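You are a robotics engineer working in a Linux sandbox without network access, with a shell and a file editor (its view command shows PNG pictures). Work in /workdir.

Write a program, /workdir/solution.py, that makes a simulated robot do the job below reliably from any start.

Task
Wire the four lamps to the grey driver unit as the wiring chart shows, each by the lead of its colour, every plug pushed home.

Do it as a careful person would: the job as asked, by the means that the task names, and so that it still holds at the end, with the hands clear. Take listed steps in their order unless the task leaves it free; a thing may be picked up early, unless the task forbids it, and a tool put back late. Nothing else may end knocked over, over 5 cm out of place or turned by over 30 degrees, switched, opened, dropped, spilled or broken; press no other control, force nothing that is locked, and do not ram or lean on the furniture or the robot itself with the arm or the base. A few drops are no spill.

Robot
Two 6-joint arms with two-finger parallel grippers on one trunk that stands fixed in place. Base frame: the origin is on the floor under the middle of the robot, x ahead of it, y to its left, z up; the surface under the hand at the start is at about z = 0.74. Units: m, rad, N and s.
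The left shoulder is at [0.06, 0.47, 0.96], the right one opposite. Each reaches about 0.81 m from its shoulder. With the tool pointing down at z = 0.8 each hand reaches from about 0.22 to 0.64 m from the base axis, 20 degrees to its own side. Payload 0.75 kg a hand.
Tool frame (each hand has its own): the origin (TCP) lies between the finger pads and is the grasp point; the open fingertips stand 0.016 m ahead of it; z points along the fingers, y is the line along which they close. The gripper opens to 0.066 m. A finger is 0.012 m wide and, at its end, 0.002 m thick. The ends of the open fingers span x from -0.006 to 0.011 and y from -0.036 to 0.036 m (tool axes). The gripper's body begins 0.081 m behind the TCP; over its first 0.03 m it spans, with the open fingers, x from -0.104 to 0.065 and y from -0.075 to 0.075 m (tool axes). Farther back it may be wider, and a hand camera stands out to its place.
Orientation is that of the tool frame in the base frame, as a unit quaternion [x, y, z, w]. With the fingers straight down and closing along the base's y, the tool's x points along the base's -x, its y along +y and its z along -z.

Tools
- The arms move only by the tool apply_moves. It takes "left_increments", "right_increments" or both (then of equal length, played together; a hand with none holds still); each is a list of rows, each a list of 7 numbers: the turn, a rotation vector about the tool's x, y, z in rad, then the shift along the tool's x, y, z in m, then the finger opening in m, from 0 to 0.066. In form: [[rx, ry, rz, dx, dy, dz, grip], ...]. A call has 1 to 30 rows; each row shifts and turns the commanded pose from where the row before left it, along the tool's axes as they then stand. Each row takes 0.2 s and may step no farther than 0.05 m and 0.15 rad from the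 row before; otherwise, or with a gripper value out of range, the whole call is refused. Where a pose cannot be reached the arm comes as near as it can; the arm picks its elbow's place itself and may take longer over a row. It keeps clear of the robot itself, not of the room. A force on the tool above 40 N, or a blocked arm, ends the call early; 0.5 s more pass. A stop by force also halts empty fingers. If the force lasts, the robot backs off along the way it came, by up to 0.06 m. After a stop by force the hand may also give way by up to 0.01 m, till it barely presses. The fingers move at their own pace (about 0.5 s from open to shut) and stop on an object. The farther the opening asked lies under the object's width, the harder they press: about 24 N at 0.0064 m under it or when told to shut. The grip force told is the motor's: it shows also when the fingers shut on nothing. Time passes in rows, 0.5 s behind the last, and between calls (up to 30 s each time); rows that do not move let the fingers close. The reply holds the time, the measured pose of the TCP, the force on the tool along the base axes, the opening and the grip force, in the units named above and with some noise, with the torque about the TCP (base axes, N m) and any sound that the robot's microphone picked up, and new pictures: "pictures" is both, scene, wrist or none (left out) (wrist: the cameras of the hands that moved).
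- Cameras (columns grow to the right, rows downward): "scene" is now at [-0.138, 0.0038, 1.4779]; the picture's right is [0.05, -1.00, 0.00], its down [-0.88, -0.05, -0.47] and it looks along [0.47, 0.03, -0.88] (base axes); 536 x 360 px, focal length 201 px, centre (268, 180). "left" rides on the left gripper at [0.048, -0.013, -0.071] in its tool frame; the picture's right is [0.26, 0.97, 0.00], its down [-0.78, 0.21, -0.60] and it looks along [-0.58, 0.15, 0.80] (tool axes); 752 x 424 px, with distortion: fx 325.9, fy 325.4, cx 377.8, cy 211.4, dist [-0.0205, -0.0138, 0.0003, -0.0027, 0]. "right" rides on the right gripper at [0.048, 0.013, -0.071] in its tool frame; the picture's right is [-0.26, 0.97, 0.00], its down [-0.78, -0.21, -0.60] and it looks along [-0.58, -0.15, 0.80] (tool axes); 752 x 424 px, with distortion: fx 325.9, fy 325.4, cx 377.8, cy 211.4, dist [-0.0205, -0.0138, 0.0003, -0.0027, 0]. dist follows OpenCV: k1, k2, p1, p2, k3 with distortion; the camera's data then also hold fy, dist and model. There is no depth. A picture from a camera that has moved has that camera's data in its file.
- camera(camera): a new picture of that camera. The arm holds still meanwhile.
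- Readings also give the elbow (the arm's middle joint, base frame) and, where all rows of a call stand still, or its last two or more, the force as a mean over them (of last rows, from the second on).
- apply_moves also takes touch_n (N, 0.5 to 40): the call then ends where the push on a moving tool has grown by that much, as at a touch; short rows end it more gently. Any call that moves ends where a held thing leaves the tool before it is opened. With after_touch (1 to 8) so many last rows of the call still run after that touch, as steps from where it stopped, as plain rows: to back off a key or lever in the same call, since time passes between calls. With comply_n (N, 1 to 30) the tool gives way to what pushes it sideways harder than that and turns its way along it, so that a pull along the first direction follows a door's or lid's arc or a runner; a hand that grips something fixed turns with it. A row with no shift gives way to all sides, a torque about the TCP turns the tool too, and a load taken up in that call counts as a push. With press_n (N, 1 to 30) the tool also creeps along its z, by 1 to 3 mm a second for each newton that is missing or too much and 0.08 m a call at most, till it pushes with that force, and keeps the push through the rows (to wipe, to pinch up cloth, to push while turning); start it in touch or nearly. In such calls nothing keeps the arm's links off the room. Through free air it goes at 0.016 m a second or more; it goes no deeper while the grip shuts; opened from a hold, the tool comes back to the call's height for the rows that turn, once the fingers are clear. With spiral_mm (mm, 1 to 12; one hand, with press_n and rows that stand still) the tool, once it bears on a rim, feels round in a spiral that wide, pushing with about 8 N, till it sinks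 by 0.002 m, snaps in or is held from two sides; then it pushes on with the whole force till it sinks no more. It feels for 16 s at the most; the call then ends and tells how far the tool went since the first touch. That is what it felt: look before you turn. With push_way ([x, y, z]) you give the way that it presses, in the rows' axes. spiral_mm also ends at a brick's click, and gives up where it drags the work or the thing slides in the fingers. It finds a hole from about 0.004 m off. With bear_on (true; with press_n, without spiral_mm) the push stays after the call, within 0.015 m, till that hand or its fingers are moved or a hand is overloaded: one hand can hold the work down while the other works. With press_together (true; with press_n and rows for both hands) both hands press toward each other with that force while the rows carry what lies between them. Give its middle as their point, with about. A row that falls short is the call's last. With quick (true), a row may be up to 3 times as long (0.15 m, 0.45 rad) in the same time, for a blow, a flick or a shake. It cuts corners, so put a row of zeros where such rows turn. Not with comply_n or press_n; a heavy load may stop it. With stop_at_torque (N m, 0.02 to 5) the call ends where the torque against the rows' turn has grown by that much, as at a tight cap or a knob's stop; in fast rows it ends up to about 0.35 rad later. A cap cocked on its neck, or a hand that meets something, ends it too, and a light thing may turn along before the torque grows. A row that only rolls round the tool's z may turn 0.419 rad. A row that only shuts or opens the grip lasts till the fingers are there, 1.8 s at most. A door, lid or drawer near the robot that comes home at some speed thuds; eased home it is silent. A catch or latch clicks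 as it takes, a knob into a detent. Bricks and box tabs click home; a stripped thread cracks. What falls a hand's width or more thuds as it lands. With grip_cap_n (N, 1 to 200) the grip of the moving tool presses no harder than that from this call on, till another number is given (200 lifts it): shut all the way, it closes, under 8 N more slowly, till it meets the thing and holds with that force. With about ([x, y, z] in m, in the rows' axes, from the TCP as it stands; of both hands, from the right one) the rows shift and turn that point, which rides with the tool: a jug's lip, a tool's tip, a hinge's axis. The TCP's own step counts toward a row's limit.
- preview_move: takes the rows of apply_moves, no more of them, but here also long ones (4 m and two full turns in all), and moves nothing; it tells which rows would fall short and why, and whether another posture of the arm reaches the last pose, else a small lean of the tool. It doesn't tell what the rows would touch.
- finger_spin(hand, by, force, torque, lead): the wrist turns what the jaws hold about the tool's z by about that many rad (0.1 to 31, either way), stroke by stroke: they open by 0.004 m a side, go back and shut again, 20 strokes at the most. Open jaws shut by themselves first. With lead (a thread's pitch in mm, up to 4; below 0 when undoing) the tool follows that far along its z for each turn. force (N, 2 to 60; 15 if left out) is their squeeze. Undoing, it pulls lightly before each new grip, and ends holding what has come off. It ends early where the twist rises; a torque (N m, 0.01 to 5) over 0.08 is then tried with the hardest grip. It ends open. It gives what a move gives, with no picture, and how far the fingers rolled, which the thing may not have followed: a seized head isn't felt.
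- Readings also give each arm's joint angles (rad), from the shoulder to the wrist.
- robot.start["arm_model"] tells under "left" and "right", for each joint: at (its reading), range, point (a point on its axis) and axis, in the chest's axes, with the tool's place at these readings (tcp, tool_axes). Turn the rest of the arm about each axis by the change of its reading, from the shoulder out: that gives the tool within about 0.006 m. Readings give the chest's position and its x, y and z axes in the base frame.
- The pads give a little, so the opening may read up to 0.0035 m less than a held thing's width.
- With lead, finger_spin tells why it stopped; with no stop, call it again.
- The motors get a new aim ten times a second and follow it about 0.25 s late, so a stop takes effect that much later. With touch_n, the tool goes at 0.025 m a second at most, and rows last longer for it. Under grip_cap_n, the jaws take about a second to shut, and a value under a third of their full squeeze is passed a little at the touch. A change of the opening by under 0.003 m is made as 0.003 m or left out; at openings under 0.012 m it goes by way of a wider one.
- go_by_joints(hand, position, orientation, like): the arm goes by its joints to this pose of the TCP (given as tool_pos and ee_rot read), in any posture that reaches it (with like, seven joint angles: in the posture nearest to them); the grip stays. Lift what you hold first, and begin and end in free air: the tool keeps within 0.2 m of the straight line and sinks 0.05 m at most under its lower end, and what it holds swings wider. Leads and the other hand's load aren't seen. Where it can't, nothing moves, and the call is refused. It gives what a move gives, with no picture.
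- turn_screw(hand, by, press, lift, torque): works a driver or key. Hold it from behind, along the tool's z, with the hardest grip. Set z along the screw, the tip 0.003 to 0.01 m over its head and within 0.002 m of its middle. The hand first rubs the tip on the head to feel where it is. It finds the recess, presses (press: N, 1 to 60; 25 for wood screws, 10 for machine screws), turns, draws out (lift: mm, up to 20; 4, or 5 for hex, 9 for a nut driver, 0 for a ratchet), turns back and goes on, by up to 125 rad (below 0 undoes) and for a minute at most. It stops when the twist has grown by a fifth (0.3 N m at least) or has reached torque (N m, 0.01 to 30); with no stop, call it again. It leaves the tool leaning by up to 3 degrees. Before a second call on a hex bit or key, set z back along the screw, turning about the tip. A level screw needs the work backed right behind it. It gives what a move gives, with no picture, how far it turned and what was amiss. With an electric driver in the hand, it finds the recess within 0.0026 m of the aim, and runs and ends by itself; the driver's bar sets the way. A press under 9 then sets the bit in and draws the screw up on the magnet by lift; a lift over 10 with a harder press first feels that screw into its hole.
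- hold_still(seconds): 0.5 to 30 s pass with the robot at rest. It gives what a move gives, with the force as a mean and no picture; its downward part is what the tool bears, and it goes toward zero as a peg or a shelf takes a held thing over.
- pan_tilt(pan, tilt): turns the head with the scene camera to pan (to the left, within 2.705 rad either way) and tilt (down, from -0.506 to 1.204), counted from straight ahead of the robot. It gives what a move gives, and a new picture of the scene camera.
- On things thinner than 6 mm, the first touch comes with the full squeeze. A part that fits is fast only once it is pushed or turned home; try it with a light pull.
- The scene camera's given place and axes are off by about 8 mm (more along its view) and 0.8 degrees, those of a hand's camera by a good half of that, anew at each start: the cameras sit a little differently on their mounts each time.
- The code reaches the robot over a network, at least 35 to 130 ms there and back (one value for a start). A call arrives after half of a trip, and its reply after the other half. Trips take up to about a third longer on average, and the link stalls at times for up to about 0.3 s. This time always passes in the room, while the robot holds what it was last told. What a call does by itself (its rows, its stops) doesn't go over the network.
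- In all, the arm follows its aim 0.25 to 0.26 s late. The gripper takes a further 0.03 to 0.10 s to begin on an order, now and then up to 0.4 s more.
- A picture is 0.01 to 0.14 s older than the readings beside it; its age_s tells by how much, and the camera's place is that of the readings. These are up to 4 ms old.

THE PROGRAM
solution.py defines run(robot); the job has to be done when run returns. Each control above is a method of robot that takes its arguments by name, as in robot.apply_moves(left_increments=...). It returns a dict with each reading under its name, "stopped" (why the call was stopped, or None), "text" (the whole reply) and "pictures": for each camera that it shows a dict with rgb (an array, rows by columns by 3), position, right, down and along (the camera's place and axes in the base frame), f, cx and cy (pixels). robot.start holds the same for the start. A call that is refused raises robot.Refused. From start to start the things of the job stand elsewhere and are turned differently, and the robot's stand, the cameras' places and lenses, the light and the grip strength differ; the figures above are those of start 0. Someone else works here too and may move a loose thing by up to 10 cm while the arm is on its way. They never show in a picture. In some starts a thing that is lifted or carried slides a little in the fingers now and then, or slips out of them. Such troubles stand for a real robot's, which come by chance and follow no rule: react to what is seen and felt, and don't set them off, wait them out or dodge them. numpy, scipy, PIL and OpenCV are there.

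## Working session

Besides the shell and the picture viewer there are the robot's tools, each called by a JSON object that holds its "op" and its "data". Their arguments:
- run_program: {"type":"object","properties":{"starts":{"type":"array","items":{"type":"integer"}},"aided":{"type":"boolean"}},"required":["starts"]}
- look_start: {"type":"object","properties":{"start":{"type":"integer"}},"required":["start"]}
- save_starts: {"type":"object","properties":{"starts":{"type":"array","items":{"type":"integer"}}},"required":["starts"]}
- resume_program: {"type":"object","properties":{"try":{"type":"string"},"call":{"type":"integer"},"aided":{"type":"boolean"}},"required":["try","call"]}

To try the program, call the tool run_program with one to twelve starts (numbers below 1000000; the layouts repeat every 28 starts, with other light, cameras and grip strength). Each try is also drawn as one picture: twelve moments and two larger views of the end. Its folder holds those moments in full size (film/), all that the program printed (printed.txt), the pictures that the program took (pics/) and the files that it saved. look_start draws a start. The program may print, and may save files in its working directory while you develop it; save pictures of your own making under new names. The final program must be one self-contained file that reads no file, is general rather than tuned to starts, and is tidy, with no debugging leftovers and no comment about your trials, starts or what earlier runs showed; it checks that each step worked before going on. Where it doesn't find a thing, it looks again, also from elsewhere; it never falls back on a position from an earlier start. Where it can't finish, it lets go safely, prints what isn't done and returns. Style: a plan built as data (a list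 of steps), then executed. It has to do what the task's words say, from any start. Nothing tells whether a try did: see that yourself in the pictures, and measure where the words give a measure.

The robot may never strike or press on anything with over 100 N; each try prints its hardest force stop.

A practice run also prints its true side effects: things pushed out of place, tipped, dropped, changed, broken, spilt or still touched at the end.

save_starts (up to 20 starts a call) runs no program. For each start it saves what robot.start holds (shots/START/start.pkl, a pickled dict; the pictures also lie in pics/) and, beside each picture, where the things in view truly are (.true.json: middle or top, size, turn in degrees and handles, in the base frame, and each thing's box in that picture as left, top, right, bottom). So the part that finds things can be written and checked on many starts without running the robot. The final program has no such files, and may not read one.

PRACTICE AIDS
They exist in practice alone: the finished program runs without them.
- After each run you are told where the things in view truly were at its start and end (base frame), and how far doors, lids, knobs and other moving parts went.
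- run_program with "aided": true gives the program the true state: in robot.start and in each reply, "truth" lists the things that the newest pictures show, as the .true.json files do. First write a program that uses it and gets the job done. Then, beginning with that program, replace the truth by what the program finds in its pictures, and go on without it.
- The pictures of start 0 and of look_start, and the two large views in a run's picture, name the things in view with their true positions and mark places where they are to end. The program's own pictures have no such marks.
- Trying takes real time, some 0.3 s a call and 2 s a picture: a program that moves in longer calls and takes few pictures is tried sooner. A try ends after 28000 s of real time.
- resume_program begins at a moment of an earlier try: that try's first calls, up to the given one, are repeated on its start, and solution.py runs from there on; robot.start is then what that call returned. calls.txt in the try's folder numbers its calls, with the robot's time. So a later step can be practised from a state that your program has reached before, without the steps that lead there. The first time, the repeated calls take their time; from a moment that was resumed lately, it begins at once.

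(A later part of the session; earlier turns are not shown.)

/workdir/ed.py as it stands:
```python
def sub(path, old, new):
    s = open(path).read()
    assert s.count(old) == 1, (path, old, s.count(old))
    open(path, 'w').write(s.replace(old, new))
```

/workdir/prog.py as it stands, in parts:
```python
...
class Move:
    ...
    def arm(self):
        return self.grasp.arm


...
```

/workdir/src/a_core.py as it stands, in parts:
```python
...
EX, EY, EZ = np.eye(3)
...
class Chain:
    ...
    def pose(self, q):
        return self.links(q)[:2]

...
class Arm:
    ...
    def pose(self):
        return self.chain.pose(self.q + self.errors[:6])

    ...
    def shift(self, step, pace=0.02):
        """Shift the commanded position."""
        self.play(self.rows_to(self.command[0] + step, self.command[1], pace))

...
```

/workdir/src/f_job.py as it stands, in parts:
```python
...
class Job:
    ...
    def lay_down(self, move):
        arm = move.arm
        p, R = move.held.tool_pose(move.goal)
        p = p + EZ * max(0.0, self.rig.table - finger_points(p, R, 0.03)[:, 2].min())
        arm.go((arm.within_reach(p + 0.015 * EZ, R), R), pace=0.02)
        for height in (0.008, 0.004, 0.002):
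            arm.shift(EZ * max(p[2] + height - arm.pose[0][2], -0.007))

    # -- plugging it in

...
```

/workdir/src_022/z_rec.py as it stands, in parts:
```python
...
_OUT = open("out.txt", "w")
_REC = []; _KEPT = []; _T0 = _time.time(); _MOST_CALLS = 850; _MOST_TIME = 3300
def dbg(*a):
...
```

```bash
cd /workdir && cat src/b_rig.py src/c_plug.py src/d_chart.py
```

```text
# ------------------------------------------------- the driver and the lamps

# How far each socket lies to the left of the driver's middle.
SOCKETS = {"1": 0.2, "2": 0.13, "A": 0.054, "B": 0.018,
           "C": -0.018, "D": -0.054, "3": -0.13, "4": -0.2}
SOCKET_HEIGHT = 0.0415  # above the table
LABEL_RISE = 0.0225  # from a socket up to the middle of its label
TABLE_ABOUT = 0.74
LEGIBLE = 0.72  # the least score of a label that is found

# Pen strokes of the printed characters, in hundredths of their height.
STROKES = {
    "1": [[(-22, 34), (3, 44), (3, -40)], [(-23, -40), (28, -40)]],
    "2": [[(-25, 31), (-15, 42), (6, 44), (20, 37), (23, 21), (16, 6), (-17, -22), (-27, -41),
           (26, -41)]],
    "3": [[(-25, 31), (-14, 42), (12, 42), (23, 25), (12, 3), (-5, 2), (12, 1), (26, -20),
           (17, -39), (-10, -42), (-26, -29)]],
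    "4": [[(17, -41), (17, 44), (9, 42), (-30, -21), (32, -21)]],
    "A": [[(-35, -41), (-6, 42), (6, 42), (36, -41)], [(-24, -15), (24, -15)]],
    "B": [[(-33, 3), (15, 3), (31, 21), (28, 36), (11, 43), (-34, 43), (-34, -40), (15, -40),
           (35, -31), (36, -13), (16, 3)]],
    "C": [[(34, 29), (18, 41), (-7, 42), (-27, 33), (-36, 12), (-33, -20), (-19, -36), (2, -42),
           (21, -38), (34, -25)]],
    "D": [[(-34, 42), (7, 42), (29, 28), (36, 0), (27, -27), (7, -40), (-34, -41), (-34, 42)]],
}


def glyph(name, height, size, blur):
    """A character's ink, centred on a canvas of (columns, rows); all in pixels."""
    fine = 8
    canvas = np.zeros((size[1] * fine, size[0] * fine), np.uint8)
    middle = (np.array(size) * fine - 1) / 2
    for stroke in STROKES[name]:
        points = middle + np.array(stroke) * [1, -1] * height * fine / 100
        cv2.polylines(canvas, [np.round(points * 16).astype(np.int32)], False, 255,
                      round(0.18 * height * fine), cv2.LINE_AA, 4)
    ink = cv2.resize(canvas.astype(np.float32) / 255, size, interpolation=cv2.INTER_AREA)
    return cv2.GaussianBlur(ink, (0, 0), blur)


def label_picture(name, step):
    """A socket's label: dark on a lamp, light on the driver."""
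    height, shade = (0.0215, -1) if name.isdigit() else (0.019, 1)
    half = round(0.012 / step)
    return shade * glyph(name, height / step, (2 * half + 1,) * 2, max(0.7, 0.6 * MM / step))


def correlate(image, seen, template, least_seen):
    """Normalised correlation over the seen pixels; zero where too little is seen."""
    def total(a, b):
        return cv2.matchTemplate(a.astype(np.float32), b.astype(np.float32), cv2.TM_CCORR)
    image = (image - image.mean()) * seen
    ones = np.ones_like(template)
    count = np.maximum(total(seen, ones), 1)
    mean_image, mean_template = total(image, ones) / count, total(seen, template) / count
    spread_image = total(image ** 2, ones) / count - mean_image ** 2
    spread_template = total(seen, template ** 2) / count - mean_template ** 2
    shared = total(image, template) / count - mean_image * mean_template
    score = shared / np.sqrt(np.maximum(spread_image, 4) * np.maximum(spread_template, 0.01))
    return score * (count >= least_seen * template.size)


def peak(score):
    """Height and sub-pixel (column, row) of the best score; height 0 if it lies on the border."""
    row, column = np.unravel_index(score.argmax(), score.shape)
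    if not (0 < row < score.shape[0] - 1 and 0 < column < score.shape[1] - 1):
        return 0.0, np.zeros(2)
    lines = score[row, column - 1:column + 2], score[row - 1:row + 2, column]
    if min(line.min() for line in lines) <= 0:
        return 0.0, np.zeros(2)
    offset = [(a - c) / (2 * (a - 2 * b + c) - 1e-9) for a, b, c in lines]
    return float(score[row, column]), np.array([column, row]) + offset


def search_plane(view, middle, across, down, template, step, reach, least_seen=0.9):
    """Score and place of the template on a plane, within reach of where it is expected."""
    border = round(reach / step)
    size = np.array(template.shape[::-1]) + 2 * border
    half = (size - 1) / 2 * step
    colours, seen = view.unwarp(plane_grid(middle - half[0] * across - half[1] * down,
                                           across, down, size, step))
    if not seen.any():
        return 0.0, middle
    score, at = peak(correlate(colours.mean(2), seen, template, least_seen))
    return score, middle + (at[0] - border) * step * across + (at[1] - border) * step * down


class Rig:
    """The row of driver and lamps: the middle of its sockets and the way it faces."""

    def __init__(self, numbers):
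        self.numbers = np.array(numbers, float)
        self.middle, self.yaw = self.numbers[:3], self.numbers[3]
        self.axes = turn(EZ * self.yaw)
        self.inward, self.leftward, _ = self.axes.T
        self.table = self.middle[2] - SOCKET_HEIGHT

    def socket(self, name):
        return self.middle + SOCKETS[name] * self.leftward

    def label(self, name):
        return self.socket(name) + LABEL_RISE * EZ

    def find_label(self, view, name, reach):
        """Score and seeming place of a label in a view."""
        return search_plane(view, self.label(name), -self.leftward, -EZ, label_picture(name, 0.5 * MM), 0.5 * MM, reach)

    def mark_labels(self, view, reach):
        """Note in the view at which pixels it shows the labels."""
        view.marks = {}
        for name in SOCKETS:
            if unit(self.label(name) - view.position) @ self.inward > 0.4:
                score, at = self.find_label(view, name, reach)
                if score > LEGIBLE:
                    view.marks[name] = view.project(at)


def spot_labels(view):
    """Search a whole picture for the row of labels; note them and return a rough Rig, or None."""
    step, width, height = 1.25 * MM, 800, 120
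    templates = {name: label_picture(name, step) for name in SOCKETS}
    half, best = len(templates["A"]) // 2, (0.0,)
    for depth in np.arange(0.42, 0.61, 0.02):
        grid = plane_grid(np.array([depth, 0.5, TABLE_ABOUT + 0.14]), -EY, -EZ, (width, height), step)
        colours, seen = view.unwarp(grid, margin=12)
        scores = {name: correlate(colours.mean(2), seen, template, 0.85)
                  for name, template in templates.items()}
        votes = {name: cv2.dilate(np.maximum(score - 0.5, 0), np.ones((5, 7)))
                 for name, score in scores.items()}
        for slope in np.linspace(-0.12, 0.12, 9):
            shifts = {name: np.round(np.array([1, slope]) * SOCKETS[name] / step) for name in SOCKETS}
            total = sum(cv2.warpAffine(votes[name], np.c_[np.eye(2), shifts[name]], votes[name].shape[::-1])
                        for name in SOCKETS)
            if total.max() > best[0]:
                best = total.max(), np.array(cv2.minMaxLoc(total)[3]), shifts, scores, grid
    if best[0] < 0.8:
        return None
    _, middle, shifts, scores, grid = best
    for name, score in scores.items():
        column, row = np.maximum(middle - shifts[name] - 4, 0).astype(int)
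        window = score[row:row + 9, column:column + 9]
        if window.size and window.max() > 0.65:
            across, down = cv2.minMaxLoc(window)[3]
            view.marks[name] = view.project(grid[row + down + half, column + across + half])
    if len(view.marks) < 3:
        view.marks = {}
        return None
    x, y, _ = grid[middle[1] + half, middle[0] + half]
    return Rig([x, y, TABLE_ABOUT + SOCKET_HEIGHT, 0.0])


def calibrate(rig, arms, views):
    """Fit the rig's place and the arms' errors to the labels marked in the views."""
    spread = np.r_[np.radians([0.7, 0.5, 0.5, 2.5, 1.5, 1.5, 0.5, 0.5, 0.4]), [0.003] * 3]
    scale = np.r_[0.01, 0.01, 0.002, 0.05, np.tile(spread, len(arms))]
    marked = [view for view in views if view.marks]

    def misfit(scaled):
        numbers = scaled * scale
        trial = Rig(numbers[:4])
        parts = [[(trial.table - TABLE_ABOUT) / scale[2]], scaled[3:]]
        for view in marked:
            view.place(numbers[4:].reshape(-1, 12)[arms.index(view.arm)])
            points = np.array([trial.label(name) for name in view.marks])
            noise = np.hypot(0.3, 0.08 / np.linalg.norm(points - view.position, axis=1))
            errors = (view.project(points) - list(view.marks.values())) / noise[:, None]
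            parts.append((errors / (1 + (errors / 3) ** 2) ** 0.25).ravel())
        return np.concatenate(parts)

    start = np.concatenate([rig.numbers] + [arm.errors for arm in arms])
    numbers = least_squares(misfit, start / scale, max_nfev=30, ftol=1e-4).x * scale
    for arm, errors in zip(arms, numbers[4:].reshape(-1, 12)):
        arm.errors = errors
    for view in views:
        view.place(view.arm.errors)
    return Rig(numbers[:4])


def viewpoint(arm, target, R, distance, below=0.0):
    """Tool pose from which the camera shows the target, so many degrees under its axis."""
    offset, axes = arm.mount
    _, down, along = (R @ axes).T
    ray = along * np.cos(np.radians(below)) - down * np.sin(np.radians(below))
    return target - distance * ray - R @ offset, R


# --------------------------------------------------------- leads and plugs

# The leads' colours, divided by the table's colour.
COLOURS = {"red": (0.98, 0.33, 0.35), "yellow": (1.1, 0.95, 0.25),
           "green": (0.31, 0.72, 0.44), "blue": (0.3, 0.46, 1.11)}
PLUG_HALF = 0.0065  # half the width of a plug's body
PIN_TIP = 0.025  # ahead of the plug's middle
PIN_LENGTH = 0.010


def plug_shape(front=15.0, rear=-12.1, half=6.4, radius=2.6, wide=4.45, narrow=3.0, end=-25.0):
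    """Surface points of the rounded body and of the boot; x runs toward the pin."""
    ball = unit(np.array([p for p in itertools.product((0, 1, 2), repeat=3) if max(p) == 2], float))
    body = [np.array([(front + rear) / 2, 0, 0]) + np.array(signs) * (
        np.array([(front - rear) / 2, half, half]) - radius + radius * ball)
        for signs in itertools.product((1, -1), repeat=3)]
    angles = np.linspace(0, 2 * np.pi, 24, endpoint=False)
    boot = [np.c_[np.full(24, x), r * np.cos(angles), r * np.sin(angles)]
            for x, r in ((rear, wide), (end, narrow))]
    return MM * np.concatenate(body), MM * np.concatenate(boot)


BODY, BOOT = plug_shape()


@dataclass(eq=False)
class Plug:
    colour: str
    middle: np.ndarray
    axes: np.ndarray  # columns: toward the pin, to its left, up
    match: float = 0.0  # how much of its outline the pictures bear out

    @property
    def tip(self):
        return self.middle + PIN_TIP * self.axes[:, 0]

    @property
    def heading(self):
        return np.degrees(np.arctan2(self.axes[1, 0], self.axes[0, 0]))

    def points(self, shape):
        return self.middle + shape @ self.axes.T

    def moved(self, change):
        """The plug shifted and turned along its own axes."""
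        return Plug(self.colour, self.points(change[:3]), self.axes @ turn(change[3:]))

    def in_tool(self, p, R):
        """The plug in the frame of a tool at this pose."""
        return Plug(self.colour, (self.middle - p) @ R, R.T @ self.axes, self.match)

    def in_room(self, p, R):
        """Where a held plug is when the tool has this pose."""
        return Plug(self.colour, p + R @ self.middle, R @ self.axes, self.match)

    def tool_pose(self, goal):
        """The tool pose that puts a held plug in the goal's place."""
        R = goal.axes @ self.axes.T
        return goal.middle - R @ self.middle, R


def tint(colours, name):
    """A linear measure of one lead colour: 1 on the lead, 0 on the table in any light."""
    way = np.array(COLOURS[name]) - np.mean(COLOURS[name])
    return colours @ (way / (way @ way))


def colour_shares(colours):
    """For each lead colour, how surely each pixel has it."""
    chroma = colours - colours.mean(-1, keepdims=True)
    strength = np.linalg.norm(chroma, axis=-1) + 1e-6
    shares = {}
    for name, colour in COLOURS.items():
        alike = chroma @ unit(np.array(colour) - np.mean(colour)) / strength
        vivid = tint(colours, name) * max(colour) / (colours.max(-1) + 0.02)
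        low, high = (0.72, 0.88) if name == "yellow" else (0.35, 0.6)  # the table's tape is a paler yellow
        shares[name] = (np.clip((alike - 0.85) / 0.08, 0, 1) * np.clip((vivid - low) / (high - low), 0, 1)
                        * np.clip(strength / 0.06 - 1, 0, 1)).astype(np.float32)
    return shares


class TableMap:
    """The table from above, put together from views."""

    STEP = 1.25 * MM

    def __init__(self, views, corner, size, blockers=()):
        self.corner = corner
        self.grid = plane_grid(corner, -EY, -EX, np.round(np.array(size) / self.STEP).astype(int), self.STEP)
        total, weights = 0.0, 0.0
        for view in views:
            free = view.free(4, [view.finger(1), view.finger(-1), *blockers])
            inset = cv2.distanceTransform(np.pad(free, 1), cv2.DIST_L2, 3)[1:-1, 1:-1]
            rays = view.position - self.grid
            distance = np.linalg.norm(rays, axis=2)
            weight = (view.sample(np.minimum(inset / 30, 1), self.grid) * rays[..., 2] / distance ** 2) ** 6
            total = total + weight[..., None] * view.sample(view.rgb, self.grid) / view.arm.table_colour
            weights = weights + weight
        self.seen = weights > 1e-9
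        self.colours = (total / np.maximum(weights, 1e-12)[..., None]).astype(np.float32)
        self.shares = {name: share * self.seen for name, share in colour_shares(self.colours).items()}

    def read(self, image, points):
        """An image of the map's size, read under a grid of points."""
        pixels = ((self.corner - points)[..., 1::-1] / self.STEP).astype(np.float32)
        return cv2.remap(image.astype(np.float32), pixels, None, cv2.INTER_LINEAR)

    def plugs(self, colour):
        """Places that look like a plug of this colour, best first."""
        own = self.shares[colour]
        others = np.max([share for name, share in self.shares.items() if name != colour], 0)
        rows, columns = np.nonzero(cv2.blur(own + 0.6 * others, (7, 7)) * (cv2.blur(own, (11, 11)) > 0.2) > 0.6)
        own, others = (np.lib.stride_tricks.sliding_window_view(np.pad(share, 22), (45, 45))[rows, columns]
                       .reshape(-1, 45 * 45) for share in (own, others))
        left, ahead = (values.reshape(-1, 1) for values in np.meshgrid(*[np.arange(22, -23, -1) * self.STEP / MM] * 2))
        headings = np.radians(np.arange(0, 360, 10))
        x = ahead * np.cos(headings) + left * np.sin(headings)
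        y = np.abs(left * np.cos(headings) - ahead * np.sin(headings))
        body, boot, sides, front = (area / area.sum(0) for area in (
            (np.abs(x - 1.5) < 13) & (y < 6), (np.abs(x + 18) < 6) & (y < 3),
            (np.abs(x + 2) < 20) & (np.abs(y - 11.5) < 2.5), (np.abs(x - 22) < 4) & (y < 7)))
        scores = (own + 0.4 * others) @ (0.8 * body + 0.2 * boot) - own @ (0.7 * sides + 0.5 * front)
        found = []
        while len(found) < 6 and scores.size and scores.max() > 0.55:
            k, heading = np.unravel_index(scores.argmax(), scores.shape)
            found.append(Plug(colour, self.grid[rows[k], columns[k]], turn(EZ * headings[heading]), scores.max()))
            scores[np.hypot(rows - rows[k], columns - columns[k]) < 0.022 / self.STEP] = 0
        return found

    def cable(self, plug):
        """Places along the cable behind a plug, a centimetre apart, each turned toward the plug."""
        at, heading = plug.points(BOOT[:, 0].min() * EX), np.radians(plug.heading)
        bends = np.radians([0, 8, -8, 16, -16, 24, -24, 32, -32, 40, -40])
        for _ in range(16):
            ways = np.c_[np.cos(heading + bends), np.sin(heading + bends), 0 * bends]
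            rays = at - ways[:, None] * np.linspace(0.003, 0.016, 9)[:, None]
            scores = self.read(self.shares[plug.colour], rays).mean(1)
            if scores.max() < 0.3:
                return
            at, heading = at - 0.01 * ways[scores.argmax()], heading + bends[scores.argmax()]
            yield Plug(plug.colour, at, turn(EZ * heading))

    def middle_of(self, colour):
        """How far ahead the middle of a lead lies."""
        ahead = self.grid[self.shares[colour] > 0.5][:, 0]
        return np.median(ahead) if ahead.size else 0.0


def outline(plug, view):
    """Points of the plug's shape on its outline in the view, with their pixels and outward normals."""
    shapes = BODY, BOOT
    projected = [view.project(plug.points(shape)).astype(np.float32) for shape in shapes]
    hulls = [cv2.convexHull(pixels, returnPoints=False)[:, 0] for pixels in projected]
    parts = []
    for shape, pixels, hull, other in zip(shapes, projected, hulls, (projected[1][hulls[1]], projected[0][hulls[0]])):
        ring = np.r_[hull, hull[0]]
        edges = np.diff(pixels[ring], axis=0)
        run = np.r_[0, np.cumsum(np.linalg.norm(edges, axis=1))]
        at = np.arange(0, run[-1], max(2.0, run[-1] / 400))
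        points = np.array([np.interp(at, run, values) for values in shape[ring].T]).T
        spots = view.project(plug.points(points))
        normals = unit(edges[np.searchsorted(run, at, "right") - 1][:, ::-1] * [1, -1])
        normals *= np.sign(np.sum(normals * (spots - pixels.mean(0)), 1))[:, None]
        keep = np.array([cv2.pointPolygonTest(other, tuple(spot), True) < -1.5 for spot in spots.tolist()], bool)
        keep &= points[:, 0] > BOOT[:, 0].min() + 1.5 * MM
        parts.append((points[keep], spots[keep], normals[keep]))
    return [np.concatenate(part) for part in zip(*parts)]


def find_edges(image, spots, normals, reach):
    """How far along each normal the colour ends, and how clear that end is (0 to 1)."""
    offsets = np.arange(-reach - 3, reach + 3.1, 0.5)
    pixels = (spots[:, None] + offsets[:, None] * normals[:, None]).astype(np.float32)
    profile = cv2.remap(image, pixels, None, cv2.INTER_LINEAR, borderMode=cv2.BORDER_REPLICATE)
    count = len(offsets) - 12
    inner, outer = (sum(profile[:, k:k + count] for k in ks) / 3 for ks in ((1, 2, 3), (9, 10, 11)))
    merit = (inner - outer) * (1 - 0.4 * (offsets[6:-6] / reach) ** 2) - 0.3 * np.maximum(outer, 0)
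    rows, best = np.arange(len(spots)), merit.argmax(1)
    inner, outer = inner[rows, best], outer[rows, best]
    fall = np.maximum(inner - outer, 1e-3)
    window = profile[rows[:, None], best[:, None] + np.arange(2, 11)]
    covered = np.clip((window - outer[:, None]) / fall[:, None], 0, 1).sum(1)
    return offsets[best + 6] + 0.5 * covered - 2.25, np.clip((fall - 0.08) / 0.2, 0, 1)


def fit_plug(guess, views, spread, held=False):
    """Fit a plug's outline to the views; spread tells how far it may lie from the guess."""
    images = [cv2.GaussianBlur(tint(view.rgb / view.arm.table_colour, guess.colour).astype(np.float32),
                               (0, 0), 0.7) for view in views]
    # A held plug lies in front of the finger that is farther from the camera.
    masks = [np.pad(view.free(2, [view.finger(-view.arm.side)] if held else None)[4:-4, 4:-4], 4)
             for view in views]
    change, match = np.zeros(6), 0.0
    for reach in (9, 7, 5, 4, 3, 2.5, 2.5):
        plug, slopes, gaps, clear, count = guess.moved(change), [], [], [], 0
        for view, image, mask in zip(views, images, masks):
            points, spots, normals = outline(plug, view)
            shown = view.sample(mask, plug.points(points)[None])[0] > 0.99 if len(points) else []
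            if np.sum(shown) < 8:
                continue
            points, spots, normals, count = points[shown], spots[shown], normals[shown], count + shown.sum()
            size = np.clip(0.1 / np.linalg.norm(plug.middle - view.position), 0.5, 1)
            gap, weight = find_edges(image, spots, normals, max(2.5, round(reach * size)))
            gaps.append(gap)
            clear.append(weight)
            slopes.append(np.array([np.sum((view.project(guess.moved(change + nudge).points(points)) - spots)
                                           * normals, 1) / 0.01 for nudge in 0.01 * np.diag(spread)]).T)
        if count < 20:
            return Plug(guess.colour, plug.middle, plug.axes)
        slopes, gaps, clear = (np.concatenate(part) for part in (slopes, gaps, clear))
        step = np.zeros(6)
        for _ in range(4):
            weights = clear / (1 + ((gaps - slopes @ step) / (0.3 * reach)) ** 2) ** 2
            weighted = slopes.T * weights
            step = np.linalg.solve(weighted @ slopes + np.eye(6), weighted @ gaps - change / spread)
        change = np.clip(change + step * spread, -3.5 * spread, 3.5 * spread)
        match = float(np.mean((clear > 0.3) * np.exp(-((gaps - slopes @ step) / 1.5) ** 2)))
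    plug = guess.moved(change)
    plug.match = match
    return plug


def best_fit(guess, views, spread, changes, held=False):
    """The best fit from a guess and, unless that fit is good, from changes of the guess."""
    best = fit_plug(guess, views, spread, held)
    for change in changes:
        if best.match < 0.85:
            best = max(best, fit_plug(guess.moved(np.array(change)), views, spread, held), key=lambda plug: plug.match)
    return best


def table_colour(views, rig):
    """The bare table's colour in the views of one camera."""
    grid = plane_grid(rig.middle + [-0.04, 0.25, -SOCKET_HEIGHT], -EY, -EX, (100, 48), 0.005)
    return np.median(np.concatenate([colours[seen] for colours, seen in
                                     (view.unwarp(grid) for view in views)]), 0)


# -------------------------------------------------------- the wiring chart

CHART_UP = unit(np.array([0.58, 0.0, 1.0]))
CHART_FOOT = np.array([0.1565, 0.0, 0.0185])  # from the middle of the sockets
CHART_ROWS = (0.215, 0.156, 0.098, 0.039)  # how far up the board each coloured bar lies


def read_chart(rig, views):
    """The lead colour that the chart gives each socket, or None if it is not all legible."""
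    def character(names, place, height):
        scores = dict.fromkeys(names, 0.0)
        for name, view in itertools.product(names, views):
            if unit(place - view.position) @ view.axes[:, 2] > 0.6:
                ink = -glyph(name, height / MM, (round(1.05 * height / MM), round(1.4 * height / MM)), 0.9)
                score, _ = search_plane(view, place, -rig.leftward, -CHART_UP, ink, MM, 0.016)
                scores[name] = max(scores[name], score)
        best = max(scores, key=scores.get)
        return best if scores[best] > 0.8 else None

    def bar(place):
        grid = plane_grid(place + 0.07 * rig.leftward + 0.008 * CHART_UP, -rig.leftward, -CHART_UP, (70, 8), 2 * MM)
        amounts = dict.fromkeys(COLOURS, 0.0)
        for view in views:
            colours, seen = view.unwarp(grid)
            for name, share in colour_shares(colours / view.arm.table_colour).items():
                amounts[name] += (share * seen).sum()
        best = max(amounts, key=amounts.get)
        return best if amounts[best] > max(30, 0.7 * sum(amounts.values())) else None

    wiring = {}
    for rise in CHART_ROWS:
        middle = rig.middle + rig.axes @ (CHART_FOOT + rise * CHART_UP)
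        line = middle + 0.008 * CHART_UP
        colour = bar(middle)
        wiring[character("ABCD", line + 0.094 * rig.leftward, 0.0125)] = colour
        wiring[character("1234", line - 0.179 * rig.leftward, 0.017)] = colour
    return wiring if set(wiring) == set(SOCKETS) and set(wiring.values()) == set(COLOURS) else None
```

```bash
cd /workdir && cat sum.py t32.py maps.py pic.py show.py; ls runs | tail -15
```

```text
import sys,glob,re
for d in sorted(sum((glob.glob('runs/'+a) for a in sys.argv[1:]),[])):
    print('==',d); cur=''
    for l in open(d+'/out.txt'):
        if not l.startswith('['): continue
        w=l.replace('[ ','[').split(); t=w[1]
        if t=='MOVE':
            if cur: print(cur)
            m=re.search(r'(left|right) tilt (\S+) roll (\S+) twist (\S+) along (\S+) open (\S+) -> (\S+) \[.*?\] \[ *(\S+)',l)
            cur=f"{w[0]} {w[2][0]}{m[1][0].upper()} t{m[2]} r{m[3]} w{m[4]} a{float(m[5])*1e3:.0f} >{m[7]} s{float(m[8]):.0f} c{float(w[-1]):.1f}{' '+w[-4] if w[-4]!='plug_in' else ''}:"; F=None
        elif t=='ENTER': cur+=' E'; F=None
        elif t=='push':
            if 'snap' in l and F is None: cur+=f' snap@{float(w[2]):.0f}'; F=1
            elif float(w[2])>0: last=(float(w[2]),float(w[3].strip('[')))
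            elif F is None: cur+=f' miss@{last[0]:.0f}/{last[1]:.1f}'
        elif t=='GRIP' and not 11.3<float(w[2])<12.8: cur+=f' g{float(w[2]):.1f}'
        elif t=='STOPPED': cur+=' STOP'
        elif t=='NOSNAP': cur+=f' d{float(w[2]):.1f}'
        elif t=='HELD' and float(w[2])<0.6: cur+=f' held{float(w[2]):.2f}'
        elif t=='SEAT': cur+=f' [{w[2]} {float(w[3]):.2f} {float(w[4].strip("[")):.1f}]'
        elif t=='MISHAP': cur+=' MISHAP '+l.split('MISHAP')[1].strip()[:60]
        elif t=='FAILED': cur+=' FAIL '+l.split('FAILED')[1].strip()[:48]
        elif t=='HEARD' and ('pop' in l or 'thud' in l): cur+=' {'+l.split('HEARD')[1].replace('heard: ',' ').strip()+'}'
        elif t=='calls': print(cur); print(l.strip())
from t31 import *
def one2(a):
    name,k=a; t=time.time()
    job,views=state(name,k); views=views[-4:] if len(views)<12 else views[-12:]; m=job.table_map(views); plugs=job.loose_plugs(m,views,SURE if len(views)<12 else 0.3)
    t=time.time(); ch=Chooser(job.arms,job.rig,W,job.seated,m,[]); move=ch.choose(plugs); t=time.time()-t
    im=np.ascontiguousarray(np.clip(m.colours*175,0,255).astype(np.uint8)[...,::-1]); P=lambda p: tuple(np.round((m.corner-p)[1::-1]/m.STEP).astype(int).tolist())
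    if move:
        g=move.grasp; a=g.plug.points(g.spot); pp,R=move.held.tool_pose(move.goal)
        cv2.arrowedLine(im,P(a),P(pp+R@PINCH),(255,255,255),1,tipLength=0.05); cv2.line(im,P(move.goal.points(-0.02*EX)),P(move.goal.tip),(255,0,255),2); cv2.circle(im,P(a),4,(0,0,0),1)
    cv2.putText(im,f'{name[-2:]} {k}',(64,280),0,0.7,(0,0,0),2)
    return f"{name[-2:]} {k} {len(views)} {''.join(job.seated)} {say(move)} {t:.1f}s",im[:,60:-60],move and move.socket
if __name__=='__main__':
    jobs=[(a.split(':')[0],int(k)) for a in sys.argv[1:] for k in a.split(':')[1].split(',')]
    R=Pool(2).map(one2,jobs)
    for l,_,_ in R: print(l)
    cv2.imwrite('v/a.png',mont([r[1] for r in R],3))
import sys,glob,cv2
from mont import mont
ims=[]
for a in sys.argv[1:]:
    name,_,sel=a.partition(':'); fs=sorted(glob.glob(f'runs/{name}/map*.png'))
    if sel: fs=[fs[int(k)] for k in sel.split(',')]
    ims+=[cv2.imread(f)[:,60:-60] for f in fs]
cv2.imwrite('v/a.png',mont(ims,2 if len(ims)<7 else 3))
# pic.py run:k[,k..] ...  -> v/a.png : the pictures of those calls, turned upright, with kept plug outlines
from dev import *
ims=[]
for a in sys.argv[1:]:
    name,_,sel=a.partition(':'); A,rig,view,kept=session(name)
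    for k in map(int,sel.split(',')):
        v=view(k); im=bgr(v.rgb*1.2)
        for kk,t,x in kept:
            if kk==k and isinstance(x,Plug):
                for p in outline(x,v)[1]: cv2.circle(im,tuple(np.round(p).astype(int).tolist()),0,(255,255,255),-1)
        im=flip(im)[:,96:-96].copy(); cv2.putText(im,f'{name[-2:]} {k}',(3,15),0,0.5,(0,255,255),1); ims.append(im)
cv2.imwrite('v/a.png',mont(ims,3 if len(ims)>4 else 2))
import sys,glob
d=glob.glob('runs/'+sys.argv[1])[0]; lo,hi=int(sys.argv[2]),int(sys.argv[3]); skip=sys.argv[4:] 
for l in open(d+'/out.txt'):
    if l.startswith('[') and lo<=int(l[1:l.index(']')])<=hi and l.split()[1] not in skip: print(l.rstrip()[:200])
021_start65
021_start66
021_start68
022_start57
022_start58
022_start59
022_start60
022_start61
022_start62
022_start63
022_start64
022_start67
022_start69
022_start70
022_start71
```

```bash
cd /workdir && python - <<'E'
from ed import sub
sub('src/f_job.py','''        for height in (0.008, 0.004, 0.002):
            arm.shift(EZ * max(p[2] + height - arm.pose[0][2], -0.007))
''','''        for height in (0.008, 0.004, 0.002):
            if arm.force[2] < 10:
                arm.shift(EZ * max(p[2] + height - arm.pose[0][2], -0.007))
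''')
sub('src/z_rec.py','_MOST_CALLS = 850; _MOST_TIME = 3300','_MOST_CALLS = 1300; _MOST_TIME = 5000')
E
./b.sh && cp -r src src_023
```

```text
built
```

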